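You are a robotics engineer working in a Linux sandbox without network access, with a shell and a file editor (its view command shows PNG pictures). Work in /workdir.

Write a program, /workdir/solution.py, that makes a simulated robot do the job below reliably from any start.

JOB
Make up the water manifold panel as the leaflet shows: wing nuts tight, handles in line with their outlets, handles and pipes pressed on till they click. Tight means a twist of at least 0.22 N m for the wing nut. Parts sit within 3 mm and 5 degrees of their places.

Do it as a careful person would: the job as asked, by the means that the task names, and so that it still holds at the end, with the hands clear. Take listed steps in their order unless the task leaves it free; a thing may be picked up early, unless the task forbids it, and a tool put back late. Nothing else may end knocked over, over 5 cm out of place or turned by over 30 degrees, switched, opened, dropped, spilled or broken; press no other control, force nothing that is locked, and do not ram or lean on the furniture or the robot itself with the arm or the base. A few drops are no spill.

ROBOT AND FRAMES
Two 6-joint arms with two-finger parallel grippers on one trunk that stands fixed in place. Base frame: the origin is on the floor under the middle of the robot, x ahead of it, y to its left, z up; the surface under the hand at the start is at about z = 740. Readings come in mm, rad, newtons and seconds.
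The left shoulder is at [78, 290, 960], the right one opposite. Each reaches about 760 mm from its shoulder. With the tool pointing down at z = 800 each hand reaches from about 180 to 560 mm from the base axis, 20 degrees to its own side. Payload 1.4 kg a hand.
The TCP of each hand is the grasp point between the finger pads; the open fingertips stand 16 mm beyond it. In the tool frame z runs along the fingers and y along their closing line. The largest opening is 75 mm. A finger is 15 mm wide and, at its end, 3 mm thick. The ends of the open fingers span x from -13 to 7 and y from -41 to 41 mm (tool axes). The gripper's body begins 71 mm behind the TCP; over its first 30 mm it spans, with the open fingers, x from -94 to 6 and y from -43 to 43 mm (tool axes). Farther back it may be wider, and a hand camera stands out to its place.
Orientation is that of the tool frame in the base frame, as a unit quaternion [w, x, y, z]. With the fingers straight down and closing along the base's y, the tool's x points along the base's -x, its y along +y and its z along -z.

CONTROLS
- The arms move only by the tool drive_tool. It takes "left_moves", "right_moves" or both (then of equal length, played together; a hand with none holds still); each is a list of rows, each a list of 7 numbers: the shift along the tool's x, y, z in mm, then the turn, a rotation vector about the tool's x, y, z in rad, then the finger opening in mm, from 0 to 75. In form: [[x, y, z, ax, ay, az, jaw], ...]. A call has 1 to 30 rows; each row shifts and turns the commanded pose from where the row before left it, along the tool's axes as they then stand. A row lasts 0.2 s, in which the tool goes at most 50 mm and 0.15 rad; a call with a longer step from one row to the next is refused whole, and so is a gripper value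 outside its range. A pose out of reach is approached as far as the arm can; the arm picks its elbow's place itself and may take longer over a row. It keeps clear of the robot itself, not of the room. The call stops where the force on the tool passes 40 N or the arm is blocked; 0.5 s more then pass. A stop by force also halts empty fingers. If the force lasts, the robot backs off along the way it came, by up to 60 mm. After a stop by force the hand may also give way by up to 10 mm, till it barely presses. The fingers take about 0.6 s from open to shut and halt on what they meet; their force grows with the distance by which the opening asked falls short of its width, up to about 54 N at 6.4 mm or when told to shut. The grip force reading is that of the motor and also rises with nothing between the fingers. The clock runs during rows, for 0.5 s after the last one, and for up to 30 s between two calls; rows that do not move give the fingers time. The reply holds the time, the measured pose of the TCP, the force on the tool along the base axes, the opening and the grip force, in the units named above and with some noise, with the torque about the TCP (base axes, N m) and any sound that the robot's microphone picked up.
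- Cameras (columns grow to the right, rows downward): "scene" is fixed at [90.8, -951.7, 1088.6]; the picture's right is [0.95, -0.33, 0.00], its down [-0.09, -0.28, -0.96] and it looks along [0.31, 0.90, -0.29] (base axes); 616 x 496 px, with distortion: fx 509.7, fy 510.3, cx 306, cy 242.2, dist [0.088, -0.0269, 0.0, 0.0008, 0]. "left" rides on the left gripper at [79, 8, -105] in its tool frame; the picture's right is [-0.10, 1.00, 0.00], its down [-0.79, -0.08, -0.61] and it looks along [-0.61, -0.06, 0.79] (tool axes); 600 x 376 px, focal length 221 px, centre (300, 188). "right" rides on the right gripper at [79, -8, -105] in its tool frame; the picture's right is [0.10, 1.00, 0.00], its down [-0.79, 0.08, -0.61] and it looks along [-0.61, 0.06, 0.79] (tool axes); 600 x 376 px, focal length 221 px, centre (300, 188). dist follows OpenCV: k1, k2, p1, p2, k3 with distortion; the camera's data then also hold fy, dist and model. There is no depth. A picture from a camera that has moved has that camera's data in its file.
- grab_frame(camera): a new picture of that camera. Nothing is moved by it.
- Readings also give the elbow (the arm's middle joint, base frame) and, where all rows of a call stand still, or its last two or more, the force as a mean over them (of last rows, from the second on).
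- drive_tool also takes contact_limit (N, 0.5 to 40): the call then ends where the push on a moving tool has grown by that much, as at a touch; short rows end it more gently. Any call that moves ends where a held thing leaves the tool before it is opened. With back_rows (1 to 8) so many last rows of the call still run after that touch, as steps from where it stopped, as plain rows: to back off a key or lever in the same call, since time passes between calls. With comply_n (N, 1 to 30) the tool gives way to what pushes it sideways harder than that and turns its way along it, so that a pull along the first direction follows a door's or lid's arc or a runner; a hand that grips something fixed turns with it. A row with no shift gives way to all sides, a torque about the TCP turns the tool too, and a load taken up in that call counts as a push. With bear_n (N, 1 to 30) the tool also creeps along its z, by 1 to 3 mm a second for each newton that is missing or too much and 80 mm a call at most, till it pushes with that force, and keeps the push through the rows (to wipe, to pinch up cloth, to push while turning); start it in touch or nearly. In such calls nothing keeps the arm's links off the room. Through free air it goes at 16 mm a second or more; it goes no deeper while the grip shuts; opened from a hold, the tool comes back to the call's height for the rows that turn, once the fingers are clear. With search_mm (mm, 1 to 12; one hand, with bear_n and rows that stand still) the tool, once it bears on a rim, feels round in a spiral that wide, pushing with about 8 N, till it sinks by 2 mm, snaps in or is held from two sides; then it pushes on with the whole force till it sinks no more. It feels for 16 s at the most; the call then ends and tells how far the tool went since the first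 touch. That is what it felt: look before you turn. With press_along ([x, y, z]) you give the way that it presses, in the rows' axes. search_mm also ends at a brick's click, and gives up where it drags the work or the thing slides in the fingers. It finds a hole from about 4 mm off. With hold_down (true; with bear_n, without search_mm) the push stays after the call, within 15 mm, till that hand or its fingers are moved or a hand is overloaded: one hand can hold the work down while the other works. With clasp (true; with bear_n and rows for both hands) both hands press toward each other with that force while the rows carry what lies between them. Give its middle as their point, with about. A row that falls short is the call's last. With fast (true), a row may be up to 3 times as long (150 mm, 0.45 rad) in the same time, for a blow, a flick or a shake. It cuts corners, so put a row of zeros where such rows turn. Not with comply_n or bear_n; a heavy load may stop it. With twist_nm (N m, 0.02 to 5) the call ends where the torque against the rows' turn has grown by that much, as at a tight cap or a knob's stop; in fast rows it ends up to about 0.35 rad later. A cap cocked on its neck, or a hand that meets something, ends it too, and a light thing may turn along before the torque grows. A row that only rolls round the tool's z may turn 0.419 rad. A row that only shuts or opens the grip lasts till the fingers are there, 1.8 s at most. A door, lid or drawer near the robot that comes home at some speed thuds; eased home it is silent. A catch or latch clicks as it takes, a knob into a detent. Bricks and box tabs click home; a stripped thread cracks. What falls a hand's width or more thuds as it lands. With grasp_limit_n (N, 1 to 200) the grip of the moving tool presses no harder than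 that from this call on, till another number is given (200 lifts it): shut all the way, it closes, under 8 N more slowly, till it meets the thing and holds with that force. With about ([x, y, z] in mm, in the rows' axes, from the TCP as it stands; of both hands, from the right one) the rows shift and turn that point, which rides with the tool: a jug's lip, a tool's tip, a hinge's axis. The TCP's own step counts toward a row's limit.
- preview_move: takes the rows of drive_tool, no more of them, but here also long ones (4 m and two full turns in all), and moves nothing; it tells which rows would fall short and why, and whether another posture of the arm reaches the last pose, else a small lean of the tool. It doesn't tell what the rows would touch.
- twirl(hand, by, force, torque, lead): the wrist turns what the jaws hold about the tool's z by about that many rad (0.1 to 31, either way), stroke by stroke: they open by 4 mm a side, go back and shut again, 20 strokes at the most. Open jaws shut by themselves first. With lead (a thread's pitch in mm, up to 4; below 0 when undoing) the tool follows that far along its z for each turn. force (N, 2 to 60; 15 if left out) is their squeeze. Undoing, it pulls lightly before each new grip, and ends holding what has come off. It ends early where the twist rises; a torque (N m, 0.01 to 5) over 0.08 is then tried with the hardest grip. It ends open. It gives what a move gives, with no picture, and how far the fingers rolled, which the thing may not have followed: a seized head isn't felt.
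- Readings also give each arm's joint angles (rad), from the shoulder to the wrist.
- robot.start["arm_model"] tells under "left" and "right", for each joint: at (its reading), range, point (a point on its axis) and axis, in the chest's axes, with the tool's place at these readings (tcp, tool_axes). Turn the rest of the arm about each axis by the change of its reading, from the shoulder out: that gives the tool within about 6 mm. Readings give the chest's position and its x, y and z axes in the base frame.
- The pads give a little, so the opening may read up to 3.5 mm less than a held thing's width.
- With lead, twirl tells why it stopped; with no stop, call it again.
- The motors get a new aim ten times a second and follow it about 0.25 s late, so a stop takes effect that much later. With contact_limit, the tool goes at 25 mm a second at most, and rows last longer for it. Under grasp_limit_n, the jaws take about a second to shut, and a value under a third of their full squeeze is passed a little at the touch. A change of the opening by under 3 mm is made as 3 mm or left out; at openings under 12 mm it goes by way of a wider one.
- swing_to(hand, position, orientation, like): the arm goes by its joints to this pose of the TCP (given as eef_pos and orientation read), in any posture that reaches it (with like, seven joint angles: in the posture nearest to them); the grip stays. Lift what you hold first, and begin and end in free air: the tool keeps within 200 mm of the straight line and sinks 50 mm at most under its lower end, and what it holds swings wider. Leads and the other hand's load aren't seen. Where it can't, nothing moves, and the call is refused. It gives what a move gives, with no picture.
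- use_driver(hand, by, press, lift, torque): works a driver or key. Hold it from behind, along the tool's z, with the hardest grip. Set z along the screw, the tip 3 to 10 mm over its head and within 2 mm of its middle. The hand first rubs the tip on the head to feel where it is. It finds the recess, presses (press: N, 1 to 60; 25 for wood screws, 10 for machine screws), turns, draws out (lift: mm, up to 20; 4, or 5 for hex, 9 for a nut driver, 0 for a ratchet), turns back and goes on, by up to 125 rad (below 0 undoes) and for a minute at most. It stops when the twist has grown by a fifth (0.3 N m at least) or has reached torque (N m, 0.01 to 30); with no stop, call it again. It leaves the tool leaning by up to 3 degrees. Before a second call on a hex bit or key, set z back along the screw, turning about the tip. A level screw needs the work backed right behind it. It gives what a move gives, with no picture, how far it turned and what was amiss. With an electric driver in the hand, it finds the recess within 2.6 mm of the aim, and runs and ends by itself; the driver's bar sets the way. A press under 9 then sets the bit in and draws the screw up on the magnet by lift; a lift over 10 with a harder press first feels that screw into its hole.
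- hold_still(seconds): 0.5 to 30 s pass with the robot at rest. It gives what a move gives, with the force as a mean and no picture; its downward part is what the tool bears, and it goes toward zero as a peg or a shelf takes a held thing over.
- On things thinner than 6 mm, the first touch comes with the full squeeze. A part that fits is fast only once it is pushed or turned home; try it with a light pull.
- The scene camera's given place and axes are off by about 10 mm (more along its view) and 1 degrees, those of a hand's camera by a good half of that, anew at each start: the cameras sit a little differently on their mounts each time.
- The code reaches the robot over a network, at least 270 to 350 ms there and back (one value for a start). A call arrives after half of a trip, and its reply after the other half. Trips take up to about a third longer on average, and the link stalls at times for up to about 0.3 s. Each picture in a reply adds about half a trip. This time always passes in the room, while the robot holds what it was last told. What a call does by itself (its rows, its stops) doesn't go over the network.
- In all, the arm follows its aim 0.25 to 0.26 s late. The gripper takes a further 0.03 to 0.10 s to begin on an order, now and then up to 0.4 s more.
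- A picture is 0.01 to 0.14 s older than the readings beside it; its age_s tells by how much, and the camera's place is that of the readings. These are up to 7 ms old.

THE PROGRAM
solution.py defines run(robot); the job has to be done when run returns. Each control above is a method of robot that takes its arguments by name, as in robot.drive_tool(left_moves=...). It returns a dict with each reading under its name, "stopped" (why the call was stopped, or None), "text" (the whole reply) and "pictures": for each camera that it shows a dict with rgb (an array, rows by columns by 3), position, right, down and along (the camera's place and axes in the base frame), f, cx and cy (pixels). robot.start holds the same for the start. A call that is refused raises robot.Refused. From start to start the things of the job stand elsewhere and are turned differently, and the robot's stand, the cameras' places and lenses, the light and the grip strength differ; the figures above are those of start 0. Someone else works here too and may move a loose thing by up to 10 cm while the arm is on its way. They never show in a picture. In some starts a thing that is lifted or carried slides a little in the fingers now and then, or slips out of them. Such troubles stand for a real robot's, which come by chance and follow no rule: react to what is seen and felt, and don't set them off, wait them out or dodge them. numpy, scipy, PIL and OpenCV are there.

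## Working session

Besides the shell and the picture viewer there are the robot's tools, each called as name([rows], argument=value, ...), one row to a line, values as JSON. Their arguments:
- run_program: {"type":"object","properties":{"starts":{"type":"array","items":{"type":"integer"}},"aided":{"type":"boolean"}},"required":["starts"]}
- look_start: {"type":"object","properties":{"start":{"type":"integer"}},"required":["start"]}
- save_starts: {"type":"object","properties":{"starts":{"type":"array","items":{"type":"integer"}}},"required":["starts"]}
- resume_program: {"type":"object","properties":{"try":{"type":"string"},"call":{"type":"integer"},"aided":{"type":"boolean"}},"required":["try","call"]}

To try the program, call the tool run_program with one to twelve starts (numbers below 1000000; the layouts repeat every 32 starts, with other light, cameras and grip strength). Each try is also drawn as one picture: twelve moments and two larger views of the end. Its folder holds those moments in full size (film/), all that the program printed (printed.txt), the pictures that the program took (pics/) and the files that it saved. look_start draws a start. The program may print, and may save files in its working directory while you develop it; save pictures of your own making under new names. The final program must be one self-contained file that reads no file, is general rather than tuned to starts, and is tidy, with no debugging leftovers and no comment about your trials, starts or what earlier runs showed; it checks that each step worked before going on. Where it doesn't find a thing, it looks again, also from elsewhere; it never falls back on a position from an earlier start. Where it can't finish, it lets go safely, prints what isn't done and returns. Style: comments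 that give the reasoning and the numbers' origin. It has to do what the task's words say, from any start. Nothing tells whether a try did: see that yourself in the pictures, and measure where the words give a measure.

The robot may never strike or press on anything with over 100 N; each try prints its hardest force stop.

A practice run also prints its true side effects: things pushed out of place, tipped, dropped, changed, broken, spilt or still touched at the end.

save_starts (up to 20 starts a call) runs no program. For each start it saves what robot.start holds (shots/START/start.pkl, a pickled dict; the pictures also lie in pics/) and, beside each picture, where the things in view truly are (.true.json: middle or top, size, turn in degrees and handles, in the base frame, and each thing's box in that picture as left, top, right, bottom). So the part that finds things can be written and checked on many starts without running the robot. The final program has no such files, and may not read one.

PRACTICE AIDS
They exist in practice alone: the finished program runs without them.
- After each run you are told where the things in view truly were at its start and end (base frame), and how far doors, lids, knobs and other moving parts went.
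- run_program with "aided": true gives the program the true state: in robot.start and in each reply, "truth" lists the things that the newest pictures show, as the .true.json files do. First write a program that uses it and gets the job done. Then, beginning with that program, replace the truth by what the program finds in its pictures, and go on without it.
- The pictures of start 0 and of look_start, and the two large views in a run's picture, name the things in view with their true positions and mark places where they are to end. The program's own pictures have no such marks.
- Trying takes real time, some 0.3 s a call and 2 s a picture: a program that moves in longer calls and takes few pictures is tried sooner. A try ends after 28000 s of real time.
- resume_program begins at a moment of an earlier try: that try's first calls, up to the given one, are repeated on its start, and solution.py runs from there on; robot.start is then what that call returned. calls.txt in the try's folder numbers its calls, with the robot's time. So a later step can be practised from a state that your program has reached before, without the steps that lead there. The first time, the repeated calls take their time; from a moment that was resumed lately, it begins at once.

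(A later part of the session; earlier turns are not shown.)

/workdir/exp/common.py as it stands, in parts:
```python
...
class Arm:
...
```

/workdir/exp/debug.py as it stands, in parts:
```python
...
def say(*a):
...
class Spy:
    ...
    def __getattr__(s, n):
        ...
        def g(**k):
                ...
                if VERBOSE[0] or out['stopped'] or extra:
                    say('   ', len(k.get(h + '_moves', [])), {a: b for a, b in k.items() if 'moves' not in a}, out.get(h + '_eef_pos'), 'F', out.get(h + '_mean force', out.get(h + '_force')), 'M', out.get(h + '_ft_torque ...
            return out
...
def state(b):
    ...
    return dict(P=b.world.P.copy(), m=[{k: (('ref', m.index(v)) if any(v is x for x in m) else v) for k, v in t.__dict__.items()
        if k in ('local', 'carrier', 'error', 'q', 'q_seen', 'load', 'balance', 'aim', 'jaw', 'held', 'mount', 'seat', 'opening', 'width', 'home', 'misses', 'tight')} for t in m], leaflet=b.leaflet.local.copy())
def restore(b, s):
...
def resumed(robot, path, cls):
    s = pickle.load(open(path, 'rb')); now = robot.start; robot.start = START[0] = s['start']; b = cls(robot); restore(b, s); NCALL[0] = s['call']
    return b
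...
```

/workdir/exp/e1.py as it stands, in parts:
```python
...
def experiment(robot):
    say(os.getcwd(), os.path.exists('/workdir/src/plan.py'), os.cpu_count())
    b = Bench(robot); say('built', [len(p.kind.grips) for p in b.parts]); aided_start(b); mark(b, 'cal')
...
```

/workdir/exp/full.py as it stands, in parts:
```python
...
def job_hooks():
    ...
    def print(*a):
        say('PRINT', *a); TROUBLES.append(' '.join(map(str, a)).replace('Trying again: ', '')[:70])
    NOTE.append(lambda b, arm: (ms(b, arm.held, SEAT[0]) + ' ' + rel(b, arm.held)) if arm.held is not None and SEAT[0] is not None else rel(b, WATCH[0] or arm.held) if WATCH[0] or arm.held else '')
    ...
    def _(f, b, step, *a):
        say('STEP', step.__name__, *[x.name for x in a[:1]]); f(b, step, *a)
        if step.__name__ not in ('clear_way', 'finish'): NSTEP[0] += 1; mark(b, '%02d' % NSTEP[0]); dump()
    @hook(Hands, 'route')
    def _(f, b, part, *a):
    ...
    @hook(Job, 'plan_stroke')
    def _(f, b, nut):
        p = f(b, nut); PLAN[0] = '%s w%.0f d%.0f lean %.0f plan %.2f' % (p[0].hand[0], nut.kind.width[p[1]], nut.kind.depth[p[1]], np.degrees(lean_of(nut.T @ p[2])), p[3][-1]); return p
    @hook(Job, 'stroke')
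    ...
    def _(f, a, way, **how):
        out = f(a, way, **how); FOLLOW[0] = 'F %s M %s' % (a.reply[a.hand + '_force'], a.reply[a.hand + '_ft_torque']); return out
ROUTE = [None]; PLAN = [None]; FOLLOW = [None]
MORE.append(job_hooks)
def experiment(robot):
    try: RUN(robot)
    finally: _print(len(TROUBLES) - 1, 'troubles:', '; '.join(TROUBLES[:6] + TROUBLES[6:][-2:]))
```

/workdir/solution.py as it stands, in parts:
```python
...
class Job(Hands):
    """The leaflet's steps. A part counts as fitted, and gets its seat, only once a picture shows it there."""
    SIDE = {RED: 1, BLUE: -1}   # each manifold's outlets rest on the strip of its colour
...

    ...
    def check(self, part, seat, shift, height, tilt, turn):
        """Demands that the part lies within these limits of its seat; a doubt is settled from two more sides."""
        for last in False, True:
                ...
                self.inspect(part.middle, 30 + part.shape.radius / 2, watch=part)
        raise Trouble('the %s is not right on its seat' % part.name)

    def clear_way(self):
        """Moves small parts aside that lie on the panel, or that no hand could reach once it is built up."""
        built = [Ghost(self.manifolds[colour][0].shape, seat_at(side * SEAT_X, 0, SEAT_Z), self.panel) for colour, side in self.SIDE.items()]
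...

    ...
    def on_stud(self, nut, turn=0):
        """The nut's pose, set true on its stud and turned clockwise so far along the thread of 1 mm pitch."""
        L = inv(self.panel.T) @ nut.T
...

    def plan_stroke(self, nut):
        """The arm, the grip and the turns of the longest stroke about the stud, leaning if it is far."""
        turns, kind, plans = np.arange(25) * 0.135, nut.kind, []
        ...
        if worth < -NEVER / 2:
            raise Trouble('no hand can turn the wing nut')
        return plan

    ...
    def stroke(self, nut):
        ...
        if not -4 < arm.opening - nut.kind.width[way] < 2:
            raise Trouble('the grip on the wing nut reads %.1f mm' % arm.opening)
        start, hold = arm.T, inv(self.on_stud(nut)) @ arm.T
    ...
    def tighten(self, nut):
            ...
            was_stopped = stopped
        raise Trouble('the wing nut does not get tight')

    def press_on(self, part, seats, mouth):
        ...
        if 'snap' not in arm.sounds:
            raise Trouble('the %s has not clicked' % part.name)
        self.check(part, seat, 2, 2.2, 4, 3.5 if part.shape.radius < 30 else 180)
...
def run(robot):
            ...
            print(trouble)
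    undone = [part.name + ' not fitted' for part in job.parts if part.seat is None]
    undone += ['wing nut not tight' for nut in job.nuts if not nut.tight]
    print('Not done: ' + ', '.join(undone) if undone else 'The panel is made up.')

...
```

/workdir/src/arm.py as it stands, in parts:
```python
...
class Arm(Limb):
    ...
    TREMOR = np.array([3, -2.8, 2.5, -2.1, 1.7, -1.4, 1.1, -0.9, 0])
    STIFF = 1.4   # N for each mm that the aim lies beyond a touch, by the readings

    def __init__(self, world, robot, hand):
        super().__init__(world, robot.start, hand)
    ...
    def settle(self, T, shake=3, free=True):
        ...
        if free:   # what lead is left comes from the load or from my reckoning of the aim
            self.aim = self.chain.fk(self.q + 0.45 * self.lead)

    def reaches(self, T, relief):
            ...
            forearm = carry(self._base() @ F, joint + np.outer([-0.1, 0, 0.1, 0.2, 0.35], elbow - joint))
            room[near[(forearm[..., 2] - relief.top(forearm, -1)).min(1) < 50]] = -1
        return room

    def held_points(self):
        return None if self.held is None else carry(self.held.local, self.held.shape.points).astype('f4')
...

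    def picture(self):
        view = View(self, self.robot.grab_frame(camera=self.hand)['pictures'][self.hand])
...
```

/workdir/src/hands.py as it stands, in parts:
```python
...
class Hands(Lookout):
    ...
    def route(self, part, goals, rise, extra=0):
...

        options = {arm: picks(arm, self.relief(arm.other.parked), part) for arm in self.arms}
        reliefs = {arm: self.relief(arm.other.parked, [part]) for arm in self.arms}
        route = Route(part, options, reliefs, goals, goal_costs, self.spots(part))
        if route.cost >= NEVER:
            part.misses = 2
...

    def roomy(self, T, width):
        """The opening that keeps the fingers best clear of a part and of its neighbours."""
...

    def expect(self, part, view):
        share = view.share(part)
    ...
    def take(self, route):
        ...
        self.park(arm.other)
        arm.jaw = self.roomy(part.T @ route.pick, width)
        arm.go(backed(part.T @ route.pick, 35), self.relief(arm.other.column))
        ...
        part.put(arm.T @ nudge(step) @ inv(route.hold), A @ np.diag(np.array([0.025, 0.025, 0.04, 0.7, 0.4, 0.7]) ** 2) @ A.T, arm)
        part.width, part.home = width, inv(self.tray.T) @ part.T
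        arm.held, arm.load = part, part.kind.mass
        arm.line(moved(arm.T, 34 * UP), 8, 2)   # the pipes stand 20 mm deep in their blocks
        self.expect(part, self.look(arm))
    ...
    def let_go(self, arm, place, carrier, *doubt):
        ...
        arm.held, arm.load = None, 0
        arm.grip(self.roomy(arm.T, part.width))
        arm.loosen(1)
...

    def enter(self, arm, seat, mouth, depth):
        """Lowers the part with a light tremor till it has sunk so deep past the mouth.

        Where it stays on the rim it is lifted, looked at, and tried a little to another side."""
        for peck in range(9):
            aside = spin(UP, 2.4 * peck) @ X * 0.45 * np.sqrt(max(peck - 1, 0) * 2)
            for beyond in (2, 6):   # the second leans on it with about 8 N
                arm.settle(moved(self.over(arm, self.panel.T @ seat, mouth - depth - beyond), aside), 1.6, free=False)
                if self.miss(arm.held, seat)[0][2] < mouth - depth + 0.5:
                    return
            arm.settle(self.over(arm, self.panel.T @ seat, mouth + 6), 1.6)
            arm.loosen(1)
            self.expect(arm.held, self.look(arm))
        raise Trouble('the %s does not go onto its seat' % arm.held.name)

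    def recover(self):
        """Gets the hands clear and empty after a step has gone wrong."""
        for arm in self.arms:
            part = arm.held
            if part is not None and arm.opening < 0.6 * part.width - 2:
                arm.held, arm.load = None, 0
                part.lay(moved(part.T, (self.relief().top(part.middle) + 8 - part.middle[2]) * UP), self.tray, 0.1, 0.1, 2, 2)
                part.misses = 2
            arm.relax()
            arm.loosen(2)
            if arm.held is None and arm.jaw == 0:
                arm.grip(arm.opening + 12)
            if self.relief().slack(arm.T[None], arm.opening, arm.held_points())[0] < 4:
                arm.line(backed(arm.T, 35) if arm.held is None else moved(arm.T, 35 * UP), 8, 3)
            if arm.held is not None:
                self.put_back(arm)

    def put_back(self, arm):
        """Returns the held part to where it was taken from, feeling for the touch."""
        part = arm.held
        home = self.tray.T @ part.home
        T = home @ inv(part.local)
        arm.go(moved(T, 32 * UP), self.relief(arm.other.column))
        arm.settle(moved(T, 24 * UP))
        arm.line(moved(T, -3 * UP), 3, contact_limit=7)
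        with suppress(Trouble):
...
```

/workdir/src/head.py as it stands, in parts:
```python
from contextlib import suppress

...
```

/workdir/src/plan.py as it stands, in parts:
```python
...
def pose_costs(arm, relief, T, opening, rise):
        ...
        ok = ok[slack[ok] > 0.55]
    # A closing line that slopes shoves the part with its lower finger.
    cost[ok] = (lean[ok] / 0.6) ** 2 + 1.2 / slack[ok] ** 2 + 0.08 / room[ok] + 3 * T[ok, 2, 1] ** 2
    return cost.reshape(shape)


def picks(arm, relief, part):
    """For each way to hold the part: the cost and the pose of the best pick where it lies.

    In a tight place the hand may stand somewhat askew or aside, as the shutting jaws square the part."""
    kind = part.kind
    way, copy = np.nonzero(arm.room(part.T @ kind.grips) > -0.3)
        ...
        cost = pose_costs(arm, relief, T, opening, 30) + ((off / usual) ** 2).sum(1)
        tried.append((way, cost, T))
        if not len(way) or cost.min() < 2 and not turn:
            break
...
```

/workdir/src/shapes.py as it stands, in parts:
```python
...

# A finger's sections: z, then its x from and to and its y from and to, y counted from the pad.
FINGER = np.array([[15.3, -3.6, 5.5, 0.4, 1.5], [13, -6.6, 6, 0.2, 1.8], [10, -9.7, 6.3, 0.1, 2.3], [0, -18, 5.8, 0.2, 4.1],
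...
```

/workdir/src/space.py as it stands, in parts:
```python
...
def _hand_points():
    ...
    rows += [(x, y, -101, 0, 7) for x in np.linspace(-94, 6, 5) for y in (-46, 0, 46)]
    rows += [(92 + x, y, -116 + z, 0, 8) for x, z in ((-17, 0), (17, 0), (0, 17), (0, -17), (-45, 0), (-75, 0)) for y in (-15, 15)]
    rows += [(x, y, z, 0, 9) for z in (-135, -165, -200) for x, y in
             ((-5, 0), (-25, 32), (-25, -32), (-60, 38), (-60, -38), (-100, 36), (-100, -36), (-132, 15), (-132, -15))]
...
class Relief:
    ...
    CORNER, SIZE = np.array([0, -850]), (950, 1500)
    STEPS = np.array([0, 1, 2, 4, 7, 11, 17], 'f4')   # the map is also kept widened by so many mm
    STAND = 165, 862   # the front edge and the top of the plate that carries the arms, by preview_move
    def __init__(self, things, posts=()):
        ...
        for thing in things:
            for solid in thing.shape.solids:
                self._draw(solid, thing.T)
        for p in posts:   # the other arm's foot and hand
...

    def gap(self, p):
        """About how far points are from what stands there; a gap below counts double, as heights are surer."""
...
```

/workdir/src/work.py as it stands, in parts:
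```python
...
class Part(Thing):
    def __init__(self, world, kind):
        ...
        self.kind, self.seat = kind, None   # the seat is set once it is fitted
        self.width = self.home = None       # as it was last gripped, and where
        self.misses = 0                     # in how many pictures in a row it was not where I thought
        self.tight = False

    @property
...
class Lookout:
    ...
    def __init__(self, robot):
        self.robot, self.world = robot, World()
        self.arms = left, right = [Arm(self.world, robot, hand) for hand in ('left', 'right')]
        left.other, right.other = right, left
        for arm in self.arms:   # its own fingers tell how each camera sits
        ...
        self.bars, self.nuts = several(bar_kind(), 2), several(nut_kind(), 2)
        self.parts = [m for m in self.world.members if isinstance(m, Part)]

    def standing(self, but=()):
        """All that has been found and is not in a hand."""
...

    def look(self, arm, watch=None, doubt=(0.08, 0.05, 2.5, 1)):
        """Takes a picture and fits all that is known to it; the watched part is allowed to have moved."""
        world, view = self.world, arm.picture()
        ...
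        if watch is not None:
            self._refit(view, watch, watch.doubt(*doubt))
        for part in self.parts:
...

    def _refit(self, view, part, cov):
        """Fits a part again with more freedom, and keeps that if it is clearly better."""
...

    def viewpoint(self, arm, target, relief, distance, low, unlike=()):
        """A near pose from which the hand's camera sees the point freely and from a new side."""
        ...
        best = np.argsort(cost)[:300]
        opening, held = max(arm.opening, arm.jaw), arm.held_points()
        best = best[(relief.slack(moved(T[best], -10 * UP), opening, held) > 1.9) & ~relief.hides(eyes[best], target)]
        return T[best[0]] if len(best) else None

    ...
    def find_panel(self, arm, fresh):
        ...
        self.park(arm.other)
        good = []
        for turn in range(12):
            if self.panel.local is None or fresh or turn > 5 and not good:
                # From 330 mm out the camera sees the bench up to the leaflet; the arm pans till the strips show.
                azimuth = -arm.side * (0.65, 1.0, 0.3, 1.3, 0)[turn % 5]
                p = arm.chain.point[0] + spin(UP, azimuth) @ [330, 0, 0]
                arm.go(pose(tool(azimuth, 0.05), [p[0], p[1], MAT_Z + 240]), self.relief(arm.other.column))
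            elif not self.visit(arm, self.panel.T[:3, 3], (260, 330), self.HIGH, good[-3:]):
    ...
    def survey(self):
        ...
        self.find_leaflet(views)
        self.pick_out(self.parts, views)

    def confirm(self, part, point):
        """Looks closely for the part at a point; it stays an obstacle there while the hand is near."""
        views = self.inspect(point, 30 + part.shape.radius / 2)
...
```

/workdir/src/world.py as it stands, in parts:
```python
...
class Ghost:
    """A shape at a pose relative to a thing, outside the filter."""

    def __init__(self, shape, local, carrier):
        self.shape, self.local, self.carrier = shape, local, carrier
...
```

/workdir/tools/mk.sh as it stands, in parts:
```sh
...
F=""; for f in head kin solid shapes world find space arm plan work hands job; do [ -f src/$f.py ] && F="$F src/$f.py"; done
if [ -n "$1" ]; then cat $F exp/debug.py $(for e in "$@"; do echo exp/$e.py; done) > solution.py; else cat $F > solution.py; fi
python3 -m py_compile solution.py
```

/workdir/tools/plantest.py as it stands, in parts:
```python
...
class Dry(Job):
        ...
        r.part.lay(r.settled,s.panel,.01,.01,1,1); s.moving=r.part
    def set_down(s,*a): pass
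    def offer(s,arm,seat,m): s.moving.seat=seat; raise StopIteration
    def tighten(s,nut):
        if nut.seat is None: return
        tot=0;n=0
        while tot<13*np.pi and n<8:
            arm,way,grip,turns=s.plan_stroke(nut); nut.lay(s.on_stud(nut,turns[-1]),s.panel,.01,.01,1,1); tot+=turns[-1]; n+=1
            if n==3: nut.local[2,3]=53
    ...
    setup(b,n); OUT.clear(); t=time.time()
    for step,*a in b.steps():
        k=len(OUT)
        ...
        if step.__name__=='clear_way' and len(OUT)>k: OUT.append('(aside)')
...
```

```bash
cd /workdir; rm -rf src_bak_ctx9; mkdir -p bak; cp -r src bak/ctx9; python3 - <<'E'
import re
def sub(path, old, new):
    s=open(path).read(); assert s.count(old)==1, (path, s.count(old), old[:60]); open(path,'w').write(s.replace(old,new))

sub('src/head.py','from contextlib import suppress','from collections import Counter\nfrom contextlib import suppress')

# ---- shapes / world
sub('src/shapes.py','''# A finger's sections''','''def stand_shape():
    """The plate that carries the arms, a little generous: it hides the bench's near edge."""
    return Shape([box(HAND, 0, 170, -500, 500, 850, 866)])


# A finger's sections''')
sub('src/world.py','''    """A shape at a pose relative to a thing, outside the filter."""
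''','''    """A shape at a pose relative to a thing, outside the filter."""
    rough = False
''')

# ---- space
sub('src/space.py','''    rows += [(92 + x, y, -116 + z, 0, 8) for x, z in ((-17, 0), (17, 0), (0, 17), (0, -17), (-45, 0), (-75, 0)) for y in (-15, 15)]
''','''    rows += [(x, y, -110, 0, 9) for x in (18, 32, 46, 60) for y in (-9, 9)]   # the camera's stalk, and the camera
    rows += [(92 + x, y, -116 + z, 0, 10) for x, z in ((-17, 0), (-9, 15), (9, 15), (17, 0), (5, -17)) for y in (-17, 0, 17)]
''')
sub('src/space.py','[0, 1, 2, 4, 7, 11, 17]','[0, 1, 2, 4, 7, 11, 17, 24]')
sub('src/space.py','''            for solid in thing.shape.solids:
''','''            for solid in thing.shape.solids * (not thing.rough):
''')
s=open('src/space.py').read(); s=s[:s.index('    def gap(self, p):')]+'''    def gap(self, p, below=2):
        """About how far points are from what stands there; at rest a gap below counts double, as heights are surer."""
        cells, gap = self.cells(p), -99
        for r, heights in zip(self.STEPS, self.maps):
            gap = np.maximum(gap, np.minimum(r + 0.5, below * (p[..., 2] - heights[cells])))
        return gap

    def slack(self, T, opening):
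        """The hand's least gap at each of these poses, as a multiple of the margin that it wants."""
        T, slack = T.astype('f4'), np.zeros(len(T))
        opening = np.broadcast_to(opening, len(T))
        for i in range(0, len(T), 500):
            part = slice(i, i + 500)
            slack[part] = (self.gap(carry(T[part], skin(opening[part]))) / SKIN_MARGIN).min(1)
        return slack

    def hides(self, eyes, p, own=25, step=4):
        """Whether something stands between each eye and its point; so many mm at the point are its own."""
        way = (eyes - p)[:, None]
        shares = (np.arange(own, 200, 3)[:, None] / np.linalg.norm(way, axis=2, keepdims=True)).clip(0, 1)
        steps = eyes[:, None] - way * (1 - shares)
        return (self.top(steps, step) > steps[..., 2]).any(1)
'''; open('src/space.py','w').write(s)

# ---- arm
sub('src/arm.py','''    STIFF = 1.4   # N for each mm that the aim lies beyond a touch, by the readings
''','''    STIFF = 1.4   # N for each mm that the aim lies beyond a touch, by the readings
    CLEAR = 10    # mm that a travelling hand keeps beyond its margins, as it trails and cuts corners
''')
sub('src/arm.py','''            self.aim = self.chain.fk(self.q + 0.45 * self.lead)
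''','''            self.aim = self.chain.fk(self.q + self.lead - 0.55 * self.lead.clip(-2 * abs(self.FRICTION), 2 * abs(self.FRICTION)))
''')
sub('src/arm.py','relief.top(forearm, -1)','relief.top(forearm, -2)')
s=open('src/arm.py').read(); a,b=s.index('    def held_points(self):'),s.index('    def picture(self):')
s=s[:a]+'''    def clearance(self, T, relief):
        """How far the hand and what it holds stay beyond their margins at each of these poses."""
        T = T.astype('f4')
        clear = (relief.gap(carry(T, skin(max(self.opening, self.jaw))), 1) - SKIN_MARGIN).min(1)
        if self.held is not None:
            clear = np.minimum(clear, relief.gap(carry(T @ self.held.local, self.held.shape.points), 1).min(1) - 2)
        return clear

    def way_out(self, q, relief):
        """Joint angles along the straight line by which the hand gets from q into free air: back, or up with a load."""
        T, way = self.true(q), np.arange(0, 80, 3)
        T = moved(T, np.outer(way, -T[:3, 2] if self.held is None else UP))
        clear, room = self.clearance(T, relief), self.room(T)
        able = np.cumprod((clear > min(clear[0], 3) - 1.5) & (room > min(room[0], 0.03) - 0.01))
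        last = np.where(able, clear.clip(None, self.CLEAR) - way / 50, -99).argmax()
        return self.chain.ik(inv(self._base()) @ T[:last + 1])[0] - self._bend(q)

    def way_to(self, q, relief):
        """A free way to q in three legs: out, across by the joints with the shoulder raised as needed, and in.

        Returns the joint angles along it and the share of full speed at each, or None."""
        out, into = self.way_out(self.q, relief), self.way_out(q, relief)[::-1]
        t, ways = np.linspace(0, 1, 121)[:, None], []
        for lift, early in [(0, 0)] + [(lift, early) for lift in (0.06, 0.15, 0.3, 0.5) for early in (0, 0.15)]:
            along = np.clip((t - early) / (1 - 2 * early), 0, 1)
            way = out[-1] + (into[0] - out[-1]) * along
            way[:, 1] -= lift * np.sin(np.pi * np.minimum(np.minimum(t, 1 - t) * 2, 0.5))[:, 0]
            T = self._base() @ self.chain.fk(way + self._bend(self.q) * (1 - along) + self._bend(q) * along)
            clear = self.clearance(T, relief)
            ends, gone = clear[[0, -1]], np.linalg.norm(T[:, None, :3, 3] - T[[0, -1], :3, 3], axis=2)
            if (clear > (np.minimum(ends, 3) - 1.5 + gone / 20).min(1).clip(None, 4)).all():
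                spare = (clear - (ends - 1.5 + gone / 3).min(1).clip(None, self.CLEAR)).min()
                ways.append((spare - lift, way, clear))
                if spare >= 0:
                    break
        if ways:
            _, way, clear = max(ways, key=lambda way: way[0])
            pace = np.r_[[0.25] * len(out), np.interp(clear, [3, self.CLEAR + 2], [0.3, 1]), [0.25] * len(into)]
            return np.vstack([out, way, into]), pace

    def go(self, T, relief, rest=3):
        """Takes the hand through free air to a pose."""
        plan = self.way_to(self.reading(T), relief)
        if plan is None:
            raise Trouble('no free way for the %s arm' % self.hand)
        way, pace = plan
        A = self.chain.fk(way)
        turns = np.arccos(np.clip((np.einsum('nij,nij->n', A[1:, :3, :3], A[:-1, :3, :3]) - 1) / 2, -1, 1))
        steps = np.r_[0, np.maximum(np.linalg.norm(np.diff(A[:, :3, 3], axis=0), axis=1) / 36, turns / 0.13)] + 1e-6
        gone = np.cumsum(steps)   # in rows at full speed; the pace takes about three rows to change
        rows = np.cumsum(steps / (pace + 0.45 * abs(gone - gone[:, None])).min(1))
        way += (1 - gone / gone[-1])[:, None] * self.lead
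        at = np.linspace(0, rows[-1], int(rows[-1]) + 2)[1:]
        stopped = self.drive(self.chain.fk(np.array([np.interp(at, rows, joint) for joint in way.T]).T), rest)
        # Friction alone reads up to about 15 N; more than that, with the aim well ahead, is a touch.
        if np.linalg.norm(self.reply[self.hand + '_force']) > 17 and abs(self.lead / self.FRICTION).max() > 2.5:
            self.relax()
            stopped = 'it touched something'
        self.aim = self.chain.fk(self.q + self.lead.clip(-abs(self.FRICTION), abs(self.FRICTION)))
        if stopped or apart(self.T, T)[0] > 25:
            raise Trouble('the %s arm fell short: %s' % (self.hand, stopped))

'''+s[b:]; open('src/arm.py','w').write(s)

# ---- plan
sub('src/plan.py','''    # A closing line that slopes shoves the part with its lower finger.
    cost[ok] = (lean[ok] / 0.6) ** 2 + 1.2 / slack[ok] ** 2 + 0.08 / room[ok] + 3 * T[ok, 2, 1] ** 2
''','''    blind = relief.hides((backed(T[ok], 15) @ arm.lens)[:, :3, 3], T[ok, :3, 3], 45, 2)
    # A closing line that slopes shoves the part with its lower finger.
    cost[ok] = (lean[ok] / 0.6) ** 2 + 1.2 / slack[ok] ** 2 + 0.08 / room[ok] + 3 * T[ok, 2, 1] ** 2 + 2 * blind
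''')
sub('src/plan.py','''def picks(arm, relief, part):
    """For each way to hold the part: the cost and the pose of the best pick where it lies.

    In a tight''','''def picks(arm, relief, bare, part):
    """For each way to hold the part: the cost and the pose of the best pick where it lies.

    bare is the relief without the part: on it, the jaws must be free to shut. In a tight''')
sub('src/plan.py','''In a tight place the hand may stand somewhat askew or aside, as the shutting jaws square the part."""''','''In a tight place
    the hand may stand somewhat askew or aside, as the shutting jaws square the part."""''')
sub('src/plan.py','''        tried.append((way, cost, T))
''','''        for share in (0, 0.5):
            ok = np.nonzero(cost < NEVER)[0]
            cost[ok] += NEVER * (bare.slack(T[ok], kind.width[way[ok]] * (1 - share) + opening[ok] * share) < 0.2)
        tried.append((way, cost, T))
''')

# ---- work
sub('src/work.py','''        self.parts = [m for m in self.world.members if isinstance(m, Part)]
''','''        self.parts = [m for m in self.world.members if isinstance(m, Part)]
        Thing(self.world, 'stand', stand_shape(), 0, rough=True).local = np.eye(4)
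''')
sub('src/work.py','''    def look(self, arm, watch=None, doubt=(0.08, 0.05, 2.5, 1)):
        """Takes a picture and fits all that is known to it; the watched part is allowed to have moved."""''','''    def look(self, arm, watch=None, doubt=(0.08, 0.05, 2.5, 1), turns=(0,)):
        """Takes a picture and fits all that is known to it; the watched part may have moved, and turned by one of these angles."""''')
sub('src/work.py','self._refit(view, watch, watch.doubt(*doubt))','self._refit(view, watch, watch.doubt(*doubt), turns)')
s=open('src/work.py').read(); a,b=s.index('    def _refit('),s.index('    def viewpoint(')
s=s[:a]+'''    def _refit(self, view, part, cov, turns=(0,)):
        """Fits a part that matches poorly again, with more freedom, and keeps that if it is clearly better."""
        if view.share(part) is None:
            return
        (first, length), saved = view.report[part], self.world.save()
        best = saved
        for turn in turns:
            if view.share(part) < 0.76:   # at its true pose a part mostly matches better than this
                self.world.restore(saved)
                part.local = part.local @ pose(spin(Z, turn))
                part.loosen(cov)
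                share, seen = self.world.fit(view, [part], 3).get(part, (0, 0))
                if share > max(first + 0.1, view.share(part)) and seen > max(0.7 * length, 25):
                    view.report[part], best = (share, seen), self.world.save()
        self.world.restore(best)

'''+s[b:]; open('src/work.py','w').write(s)
sub('src/work.py','''        opening, held = max(arm.opening, arm.jaw), arm.held_points()
        best = best[(relief.slack(moved(T[best], -10 * UP), opening, held) > 1.9) & ~relief.hides(eyes[best], target)]
''','''        best = best[(arm.clearance(T[best], relief) > arm.CLEAR) & ~relief.hides(eyes[best], target)]
''')
sub('src/work.py','''        good = []
        for turn in range(12):
            if self.panel.local is None or fresh or turn > 5 and not good:
                # From 330 mm out the camera sees the bench up to the leaflet; the arm pans till the strips show.
                azimuth = -arm.side * (0.65, 1.0, 0.3, 1.3, 0)[turn % 5]
                p = arm.chain.point[0] + spin(UP, azimuth) @ [330, 0, 0]
''','''        good, pans = [], -arm.side * np.array([0.65, 1.0, 0.3, 1.3, 0])
        if not fresh:
            pans = np.arctan2(*(self.panel.T[:3, 3] - arm.chain.point[0])[1::-1]) + np.array([0, 0.15, -0.15, 0.3, -0.3])
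        for turn in range(16):
            if not good:
                # From 330 mm out the camera sees the bench up to the leaflet; the arm pans till the strips show.
                azimuth = pans[turn % 5]
                p = arm.chain.point[0] + spin(UP, azimuth) @ [(330, 290, 360, 310)[turn // 5], 0, 0]
''')

# ---- hands
sub('src/hands.py','''        options = {arm: picks(arm, self.relief(arm.other.parked), part) for arm in self.arms}
        reliefs = {arm: self.relief(arm.other.parked, [part]) for arm in self.arms}
''','''        reliefs = {arm: self.relief(arm.other.parked, [part]) for arm in self.arms}
        options = {arm: picks(arm, self.relief(arm.other.parked), reliefs[arm], part) for arm in self.arms}
''')
s=open('src/hands.py').read(); a,b=s.index('    def roomy('),s.index('    def expect(')
s=s[:a]+'''    def roomy(self, T, part, width):
        """The opening that keeps the fingers best clear of a part and of its neighbours, with nothing else between them."""
        relief, openings = self.relief(), np.minimum(width + np.arange(6, 25, 2), 75)
        slack = np.min([relief.slack(np.array([backed(T, way)] * len(openings)), openings) for way in (0, 7, 14, 25)], 0)
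        swept = np.minimum.accumulate(self.relief(but=[part]).slack(np.array([T] * len(openings)), openings))
        return openings[(np.minimum(slack, swept).clip(None, 2) - abs(openings - width - 16) / 100).argmax()]

'''+s[b:]
s=s.replace('self.roomy(part.T @ route.pick, width)','self.roomy(part.T @ route.pick, part, width)').replace('self.roomy(arm.T, part.width)','self.roomy(arm.T, part, part.width)')
a=s.index('    def enter(')
s=s[:a]+'''    def enter(self, arm, seat, mouth, depth):
        """Lowers the part with a light tremor till a picture shows it sunk so deep past the mouth.

        Where it stays on the rim it is lifted, looked at, and tried a little to another side."""
        part = arm.held
        for peck in range(9):
            aside = spin(UP, 2.4 * peck) @ X * 0.45 * np.sqrt(max(peck - 1, 0) * 2)
            for down in 4, 7, 10, 13:
                arm.settle(moved(self.over(arm, self.panel.T @ seat, mouth - down), aside), 1.6, free=False)
                sunk = mouth - self.miss(part, seat)[0][2]
                if sunk > depth - 0.5 or down - sunk > 5:   # 5 mm of lag lean on it with about 7 N
                    break
            if sunk > depth - 0.5:   # or the hand has sunk alone, as the part gave way in the fingers
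                arm.relax()
                arm.loosen(1)
                self.expect(part, self.look(arm))
                shift, tilt, _ = self.miss(part, seat)
                if np.linalg.norm(shift[:2]) < 2.5 and mouth - shift[2] > depth - 1.8 and tilt < 12:
                    return
            arm.settle(self.over(arm, self.panel.T @ seat, mouth + 6), 1.6)
            arm.loosen(1)
            self.expect(part, self.look(arm))
        raise Trouble('the %s does not go onto its seat' % part.name)

    def recover(self):
        """Gets the hands clear and empty after a step has gone wrong."""
        for arm in self.arms:
            part = arm.held
            if part is not None and arm.opening < 0.6 * part.width - 2:
                arm.held, arm.load = None, 0
                part.lay(moved(part.T, (self.relief().top(part.middle) + 8 - part.middle[2]) * UP), self.tray, 0.1, 0.1, 2, 2)
                part.misses = 2
            arm.relax()
            arm.loosen(2)
            if arm.clearance(arm.T[None], self.relief())[0] < arm.CLEAR:
                if arm.held is None and arm.jaw == 0:
                    arm.grip(arm.opening + 12)
                arm.line(backed(arm.T, 35) if arm.held is None else moved(arm.T, 35 * UP), 8, 3)
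            if arm.held is not None:
                self.put_away(arm)

    def put_away(self, arm):
        """Sets the held part down on a free spot, feeling for the touch, as I may be wrong about how it is held."""
        part, relief = arm.held, self.relief(arm.other.column)
        places = (resting_places(part.kind, self.spots(part))[:, None] @ part.kind.same).reshape(-1, 4, 4)
        T = eased(places, inv(part.local), part.kind) @ inv(part.local)
        best = pose_costs(arm, relief, T, part.width + 10, 32).argmin()
        arm.go(moved(T[best], 32 * UP), relief)
        arm.settle(moved(T[best], 20 * UP))
        arm.line(moved(T[best], -2 * UP), 3, contact_limit=7)
        with suppress(Trouble):
            self.let_go(arm, places[best], self.tray, 0.1, 0.05, 2.5, 1)
        part.misses = 2
'''
open('src/hands.py','w').write(s)
E
cat > src/job.py <<'E'


# ---------------------------------------------------------------- the job

def seat_at(x, y, z):
    return pose(None, [x, y, z])


class Job(Hands):
    """The leaflet's steps. A part counts as fitted, and gets its seat, only once a picture shows it there."""
    SIDE = {RED: 1, BLUE: -1}   # each manifold's outlets rest on the strip of its colour
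    THREAD_Z = 58               # a nut slips this low over the stud's plain tip, by the pictures
    SNUG_Z = BAR_Z + 12.8       # and meets the bar here
    NUT_CLEAR = 50              # the opening that leaves 6 mm beside the wings' tips
    TWIST = 0.58                # N m as read: the job's 0.22, up to 0.15 of the wrist's friction, and 0.2 to be sure

    def free(self, seats):
        taken = [part.seat[:3, 3] for part in self.parts if part.seat is not None]
        return [seat for seat in seats if all(np.linalg.norm(seat[:3, 3] - p) > 3 for p in taken)]

    def check(self, part, seat, shift, height, tilt, turn):
        """Demands that the part lies within these limits of its seat; a doubt is settled from two more sides."""
        for last in False, True:
            off, *angles = self.miss(part, seat)
            if np.linalg.norm(off[:2]) < shift and abs(off[2]) < height and (np.abs(angles) < (tilt, turn)).all() and not part.misses:
                part.seat = seat
                return
            if not last:
                part.loosen(part.doubt(0.03, 0.03, 1, 1))
                self.inspect(part.middle, 30 + part.shape.radius / 2, watch=part)
        raise Trouble('the %s is not right on its seat' % part.name)

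    def set_aside(self, part):
        places = resting_places(part.kind, self.spots(part))
        route = self.route(part, moved(places, 0.5 * UP), 30, 3 * (places[:, 2, 2] < 0.9))
        stop = inv(self.tray.T) @ [route.target, route.settled]
        self.take(route)
        self.set_down(route.arm, *stop)

    def clear_way(self):
        """Moves small parts aside that lie on the panel, or that no hand could reach once it is built up."""
        built = [Ghost(self.manifolds[colour][0].shape, seat_at(side * SEAT_X, 0, SEAT_Z), self.panel) for colour, side in self.SIDE.items()]
        built += [Ghost(self.nuts[0].shape, seat_at(0, y, self.THREAD_Z), self.panel) for y in (STUD_Y, -STUD_Y)]
        manifolds = self.manifolds[RED] + self.manifolds[BLUE]

        def pick_cost(part, but=(), more=()):
            return min(cost for arm in self.arms for cost, _ in picks(
                arm, self.relief(arm.other.parked, but, more), self.relief(arm.other.parked, [part, *but], more), part))

        for part in self.loose():
            outside = (abs(carry(inv(self.panel.T), part.middle[None])[0, :2]) - [130, 135]).max()
            if part not in manifolds and outside < 80:
                self.review(part)
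                now = pick_cost(part)
                if now < NEVER and (outside < 0 or pick_cost(part, manifolds, built) > now + 3):
                    self.set_aside(part)

    def fit_manifold(self, part):
        self.clear_way()
        # 8 mm over its seat the round body is still 2 mm clear of the saddles' posts.
        arm, seat = self.bring(part, [seat_at(self.SIDE[part.colour] * SEAT_X, 0, SEAT_Z)], 40)
        self.offer(arm, seat, 8)
        self.enter(arm, seat, 8, 7.3)
        self.let_go(arm, self.panel.T @ seat, self.panel, 0.01, 0.015, 1, 1)
        self.check(part, seat, 2.3, 1.2, 1.8, 2)

    def fit_bar(self, part):
        mouth = STUD_TOP - BAR_Z
        arm, seat = self.bring(part, self.free([seat_at(0, y, BAR_Z) for y in (STUD_Y, -STUD_Y)]), mouth + 24)
        self.offer(arm, seat, mouth)
        self.enter(arm, seat, mouth, 8)
        # Its hole has 1 mm of play. It keeps inward till it is below the fence's top, 7.5 mm
        # up, then outward to pass the manifolds' collars, which stand 3.9 mm above the seat.
        for height, outward in (4.5, -1.5), (-1.5, 2.5):
            place = self.panel.T @ moved(seat, outward * np.sign(seat[1, 3]) * Y)
            arm.settle(self.over(arm, place, height), 1.3, free=False)
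        self.let_go(arm, self.panel.T @ seat, self.panel, 0.02, 0.04, 0.7, 1.2)
        self.check(part, seat, 2, 1.3, 2.3, 4)

    def start_nut(self, part):
        mouth = STUD_TOP - self.THREAD_Z
        studs = self.free([seat_at(0, y, self.THREAD_Z) for y in (STUD_Y, -STUD_Y)])
        arm, seat = self.bring(part, [stud @ pose(spin(Z, a)) for stud in studs for a in np.radians(range(0, 180, 15))], mouth + 24)
        self.offer(arm, seat, mouth)
        self.enter(arm, seat, mouth, 4.8)
        self.let_go(arm, self.panel.T @ seat, self.panel, 0.15, 0.03, 0.5, 1.2)
        self.check(part, seat, 2, 4, 10, 180)

    def on_stud(self, nut, turn=0):
        """The nut's pose, set true on its stud and turned clockwise so far along the thread of 1 mm pitch."""
        L = inv(self.panel.T) @ nut.T
        return self.panel.T @ pose(spin(Z, np.arctan2(L[1, 0], L[0, 0]) - turn), [*nut.seat[:2, 3], L[2, 3] - turn / 2 / np.pi])

    def to_go(self, nut):
        return (inv(self.panel.T) @ nut.T)[2, 3] - self.SNUG_Z

    def plan_stroke(self, nut, snug):
        """The arm, the grip and the turns of the longest stroke about the stud, leaning if it is far."""
        turns, kind, plans = np.arange(25) * 0.135, nut.kind, []
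        T = np.array([self.on_stud(nut, turn) for turn in turns])[:, None, None] @ kind.grips
        for arm in self.arms:
            costs = pose_costs(arm, self.relief(arm.other.parked, [nut]), T, self.NUT_CLEAR, 20).reshape(len(turns), -1)
            able = np.cumprod(costs < NEVER, 0)
            count = able.sum(0)
            worth = turns[1] * count - 0.3 * (costs * able).sum(0) / count.clip(1) - 0.1 * np.repeat(kind.depth - 8, len(kind.same))
            # Under a strong twist the pads slip off the wings' tips, while on the hub the wings catch them.
            worth -= 0.6 * snug * np.repeat(kind.width > 30, len(kind.same)) + 0.3 * (arm is not self.nearest(nut.middle))
            worth -= NEVER * (count < 4)
            k = worth.argmax()
            plans.append((worth[k], arm, k // len(kind.same), kind.grips.reshape(-1, 4, 4)[k], turns[1:count[k]]))
        worth, *plan = max(plans, key=lambda plan: plan[0])
        if worth < -NEVER / 2:
            raise Trouble('no hand can turn the wing nut')
        return plan

    def stroke(self, nut, snug):
        """Turns the nut by one stroke; tells whether the twist ended it.

        The robot's stop only notices a twist that grows, so near the end I turn by 0.4 rad
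        at a time, which adds 0.15 N m, and read the twist myself."""
        for _ in range(3):   # the nut may have lagged behind the last stroke
            arm, way, grip, turns = self.plan_stroke(nut, snug)
            planned = self.on_stud(nut)
            self.park(arm.other)
            arm.jaw = self.NUT_CLEAR
            arm.go(backed(planned @ grip, 20), self.relief(arm.other.column))
            self.expect(nut, self.look(arm, nut, (0.3, 0.02, 0.5, 1), (0, 0.6, -0.6, 1.2, -1.2, 1.6)))
            if apart(self.on_stud(nut), planned)[1] < 0.2:
                break
        else:
            raise Trouble('I am not sure how the wing nut stands')
        arm.settle(self.on_stud(nut) @ grip, 2.5)
        arm.grip(0)
        if not -4 < arm.opening - nut.kind.width[way] < 2:
            raise Trouble('the grip on the wing nut reads %.1f mm' % arm.opening)
        start, hold = arm.T, inv(self.on_stud(nut)) @ arm.T
        curve, count = [self.on_stud(nut, turn) @ hold for turn in turns], 3 if snug else len(turns)
        for first in range(0, len(curve), count):
            stopped = arm.follow(curve[first:first + count], twist_nm=self.TWIST if snug else 0.3)
            stiff = 'torque' in str(stopped) or arm.reply[arm.hand + '_ft_torque'][2] > self.TWIST
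            if stopped or stiff:
                break
        turned = (0.5 - rotvec(arm.T[:3, :3] @ start[:3, :3].T)[2]) % (2 * np.pi) - 0.5
        nut.lay(self.on_stud(nut, turned), self.panel, 0.1, 0.01, 0.3, 0.4)
        self.panel.loosen(spread(Z, 0.004, 0, 0.7, 0))
        arm.relax()
        arm.grip(self.NUT_CLEAR)
        arm.loosen(1)
        arm.line(backed(arm.T, 28), 9)
        return stiff

    def tighten(self, nut):
        """It is tight when it bears the full twist and lies on the bar."""
        for _ in range(45):
            if nut.stalls == 3:   # each further one would add to the strain on the thread
                raise Trouble('the wing nut jams above the bar')
            snug = nut.stalls > 0 or self.to_go(nut) < 1.8   # a stroke goes 0.5 mm, and I see its height to about 1
            nut.stalls = nut.stalls + 1 if self.stroke(nut, snug) else 0
            if snug and nut.stalls and self.to_go(nut) < 0.5 + nut.stalls:
                nut.tight = True
                return
        raise Trouble('the wing nut does not get tight')

    def fit_nut(self, nut):
        if nut.seat is not None and nut.misses >= 2:
            seat, nut.seat = nut.seat, None
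            self.locate(nut)
            self.check(nut, seat, 2, 8, 10, 180)
        if nut.seat is None:
            self.start_nut(nut)
        self.tighten(nut)

    def press_on(self, part, x, z, mouth):
        """Fits a part to a branch of the manifold of its colour: presses it straight down in steps of about 7 N till it clicks."""
        seats = [seat_at(self.SIDE[part.colour] * (SEAT_X + x), y, SEAT_Z + z) for y in BRANCHES]
        arm, seat = self.bring(part, self.free(seats), mouth + 24)
        self.offer(arm, seat, mouth)
        arm.sounds = ''
        self.enter(arm, seat, mouth, 4)
        for _ in range(16):
            room = 35 - arm.push   # at 40 N the robot would back off and pull the part out again
            if 'snap' in arm.sounds or room < 2 or arm.drive([moved(arm.aim, -min(room / arm.STIFF, 5) * UP)], 3):
                break
        self.panel.loosen(spread(Z, 0.004, 0, 0.7, 0))
        self.let_go(arm, self.panel.T @ seat, self.panel, 0.04, 0.015, 0.5, 1.2)
        if 'snap' not in arm.sounds:
            raise Trouble('the %s has not clicked' % part.name)
        return seat

    def fit_handle(self, part):
        self.check(part, self.press_on(part, STEM_X, STEM_FOOT, STEM_TOP - STEM_FOOT), 2, 2.2, 4, 3.5)

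    def fit_pipe(self, part):
        self.check(part, self.press_on(part, SOCKET_X, SOCKET_TOP - SOCKET_DEPTH, SOCKET_DEPTH), 2, 2.2, 4, 180)

    def to_do(self):
        """The first of the leaflet's steps that is not done, and the parts that it still lacks."""
        if not self.surveyed:
            return lambda _: self.survey(), [self.tray]
        far, near = (RED, BLUE) if self.panel.T[0, 0] > 0 else (BLUE, RED)   # in this order, so as not to reach over
        steps = ((self.fit_manifold, self.manifolds[far] + self.manifolds[near]), (self.fit_bar, self.bars), (self.fit_nut, self.nuts),
                 (self.fit_handle, self.handles[far] + self.handles[near]), (self.fit_pipe, self.pipes[far] + self.pipes[near]))
        for step, parts in steps:
            parts = [part for part in parts if part.seat is None or part in self.nuts and not part.tight]
            if parts:
                return step, parts
        return None, []

    def attempt(self, step, *args):
        """Tells whether the step worked; it begins by clearing up if the one before did not."""
        try:
            if self.troubled:
                self.recover()
            step(*args)
            self.troubled = False
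        except (Trouble, self.robot.Refused) as trouble:
            print('Trouble:', trouble)
            self.troubled = True
        return not self.troubled

    def build(self):
        """Works till all is done, or till the parts of a step have given trouble ten times each."""
        troubles = Counter()
        while True:
            step, parts = self.to_do()
            part = min(parts, key=lambda part: troubles[part], default=None)   # taking another first may free it
            if part is None or troubles[part] == 10:
                break
            troubles[part] += not self.attempt(step, part)
        for _ in range(4):
            if all(self.attempt(self.park, arm) for arm in self.arms):
                break


def run(robot):
    job = Job(robot)
    job.build()
    undone = Counter(part.name + ' not fitted' for part in job.parts if part.seat is None)
    undone += Counter('wing nut not tight' for nut in job.nuts if not nut.tight)
    print('Not done: ' + ', '.join('%d x %s' % (n, what) for what, n in undone.items()) if undone else 'The panel is made up.')
E
python3 - <<'E'
def sub(path, old, new):
    s=open(path).read(); assert s.count(old)==1, (path, s.count(old), old[:60]); open(path,'w').write(s.replace(old,new))
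sub('src/work.py','''        self.tight = False
''','''        self.colour = kind.shape.stuff[0]
        self.tight, self.stalls = False, 0  # of a nut: how many strokes in a row the twist has ended
''')
sub('src/work.py','''        self.width = self.home = None       # as it was last gripped, and where
''','''        self.width = None                   # as it was last gripped
''')
sub('src/hands.py','''        part.width, part.home = width, inv(self.tray.T) @ part.T
        arm.held, arm.load = part, part.kind.mass
''','''        arm.held, arm.load, part.width = part, part.kind.mass, width
''')
sub('src/work.py','''        self.robot, self.world = robot, World()
''','''        self.robot, self.world = robot, World()
        self.surveyed = self.troubled = False
''')
sub('src/work.py','''        self.pick_out(self.parts, views)

''','''        self.pick_out(self.parts, views)
        self.surveyed = True

''')
sub('exp/debug.py',"'misses', 'tight')","'misses', 'tight', 'stalls')")
sub('exp/debug.py',"restore(b, s); NCALL[0] = s['call']","restore(b, s); NCALL[0] = s['call']; b.surveyed = True")
sub('exp/full.py',"""        say('STEP', step.__name__, *[x.name for x in a[:1]]); f(b, step, *a)
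        if step.__name__ not in ('clear_way', 'finish'): NSTEP[0] += 1; mark(b, '%02d' % NSTEP[0]); dump()
""","""        say('STEP', step.__name__, *[getattr(x, 'name', '') for x in a[:1]]); ok = f(b, step, *a)
        if ok and step.__name__ != 'park': NSTEP[0] += 1; mark(b, '%02d' % NSTEP[0])
        dump()
        if len(TROUBLES) >= MOST[0] or os.path.exists('/workdir/STOP') or os.path.exists('STOP'): raise KeyboardInterrupt
        return ok
""")
sub('exp/full.py',"'Trying again: '","'Trouble: '")
sub('exp/full.py',"""    def _(f, b, nut):
        p = f(b, nut); PLAN""","""    def _(f, b, nut, snug):
        p = f(b, nut, snug); PLAN""")
sub('exp/full.py',"""    def _(f, b, nut):
        out = f(b, nut); say('STROKE', PLAN[0], '%.2f' % out[0], out[1], 'z %.1f'""","""    def _(f, b, nut, snug):
        FOLLOW[0] = ''; out = f(b, nut, snug); say('STROKE', PLAN[0], out, 'z %.1f'""")
sub('exp/full.py',"""FOLLOW[0] = 'F %s M %s' % (a.reply[a.hand + '_force'], a.reply[a.hand + '_ft_torque']); return out""","""FOLLOW[0] += ' %.0fN/%.2f' % (np.linalg.norm(a.reply[a.hand + '_force']), a.reply[a.hand + '_ft_torque'][2]); return out""")
sub('exp/full.py',"""ROUTE = [None];""","""MOST = [14]; RESUME = [None]; ROUTE = [None];""")
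sub('exp/full.py',"""    try: RUN(robot)
""","""    try:
        if RESUME[0]: NSTEP[0] = int(RESUME[0][-6:-4]); resumed(robot, RESUME[0], Job).build()
        else: RUN(robot)
    except KeyboardInterrupt: _print('ABORTED')
""")
s=open('tools/plantest.py').read()
s=s.replace("plan_stroke(nut);","plan_stroke(nut,n>2);").replace("if nut.seat is None: return\n","nut.tight=True\n")
s=s.replace("def offer(s,arm,seat,m): s.moving.seat=seat; raise StopIteration","def offer(s,arm,seat,m): s.moving.seat=seat; raise StopIteration")
a=s.index("    for step,*a in b.steps():"); b=s.index("    print(n,b.panel")
s=s[:a]+'''    b.surveyed=True; bad=[]
    while True:
        step,parts=b.to_do()
        if not parts: break
        p=parts[0]
        try: step(p)
        except StopIteration: pass
        except Trouble as e:
            if 'hidden' not in str(e): OUT.append('!!!%s %s %s'%(step.__name__,p.name,p.middle.round()))
            p.seat=pose(None,[999,0,0]); p.tight=True
'''+s[b:]
s=s.replace("    def set_down(s,*a): pass","    def set_down(s,*a): pass\n    def set_aside(s,p): super().set_aside(p); OUT.append('(aside)')")
open('tools/plantest.py','w').write(s)
E
sh tools/mk.sh full; export OMP_NUM_THREADS=1; (python3 tools/plantest.py '[0,2,4,5,18]' 5 > /tmp/p1.txt 2>&1 &) ; python3 tools/plantest.py '[15,16,28,29]' 5; sleep 30; cat /tmp/p1.txt
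```

```text
15 [ 543. -153.] 30s N5r29>59 [r 1.4 w14 l30] N6r29>59 [r 3.1 w37 l10] H8r9>10~ !!!fit_handle red handle [ 550. -515.  763.] P5r50>50 P5l50>50
16 [391. -97.] 35s H8l12>13 (aside) N5r29>59 [r 3.2 w37 l10] [r 3.1 w37 l0] H7l41>40 H8l17>69
28 [540. -90.] 26s M6r40>41 [r 2.8 w37 l10] N6l19>69 [l 1.2 w37 l40] H11r8>25~ P5r50>50 P5r50>50
29 [484. -45.] 31s N9r9>80 [r 3.1 w37 l10] [l 2.8 w37 l10] H21r0>0~ H16r30>45~ H8l17>69 H21l46>32~ H9l36>32~
0 [ 440. -133.] 39s N6r19>69 [r 2.9 w37 l10] N6r29>59 [r 3.1 w37 l10] H21r9>9~ H15r30>45~ H8l17>69 H12r15>52~ H16l15>52~
2 [ 379. -256.] 33s (aside) N5r9>10 (aside) N5r29>59 [r 3.2 w37 l0] N6r40>50 [r 3.2 w37 l10]
4 [ 484. -126.] 33s H7r35>19 (aside) [r 3.2 w14 l0] [r 1.6 w37 l19]
5 [ 509. -185.] 32s !!!fit_bar clamp bar [ 484. -560.  760.] N5r29>59 [r 3.1 w14 l10] [r 3.2 w37 l10] H12r0>3~ H6l26>59 P6r50>50 P7l59>59
```

```bash
cd /workdir
sh tools/mk.sh full
```

```text
(no output)
```

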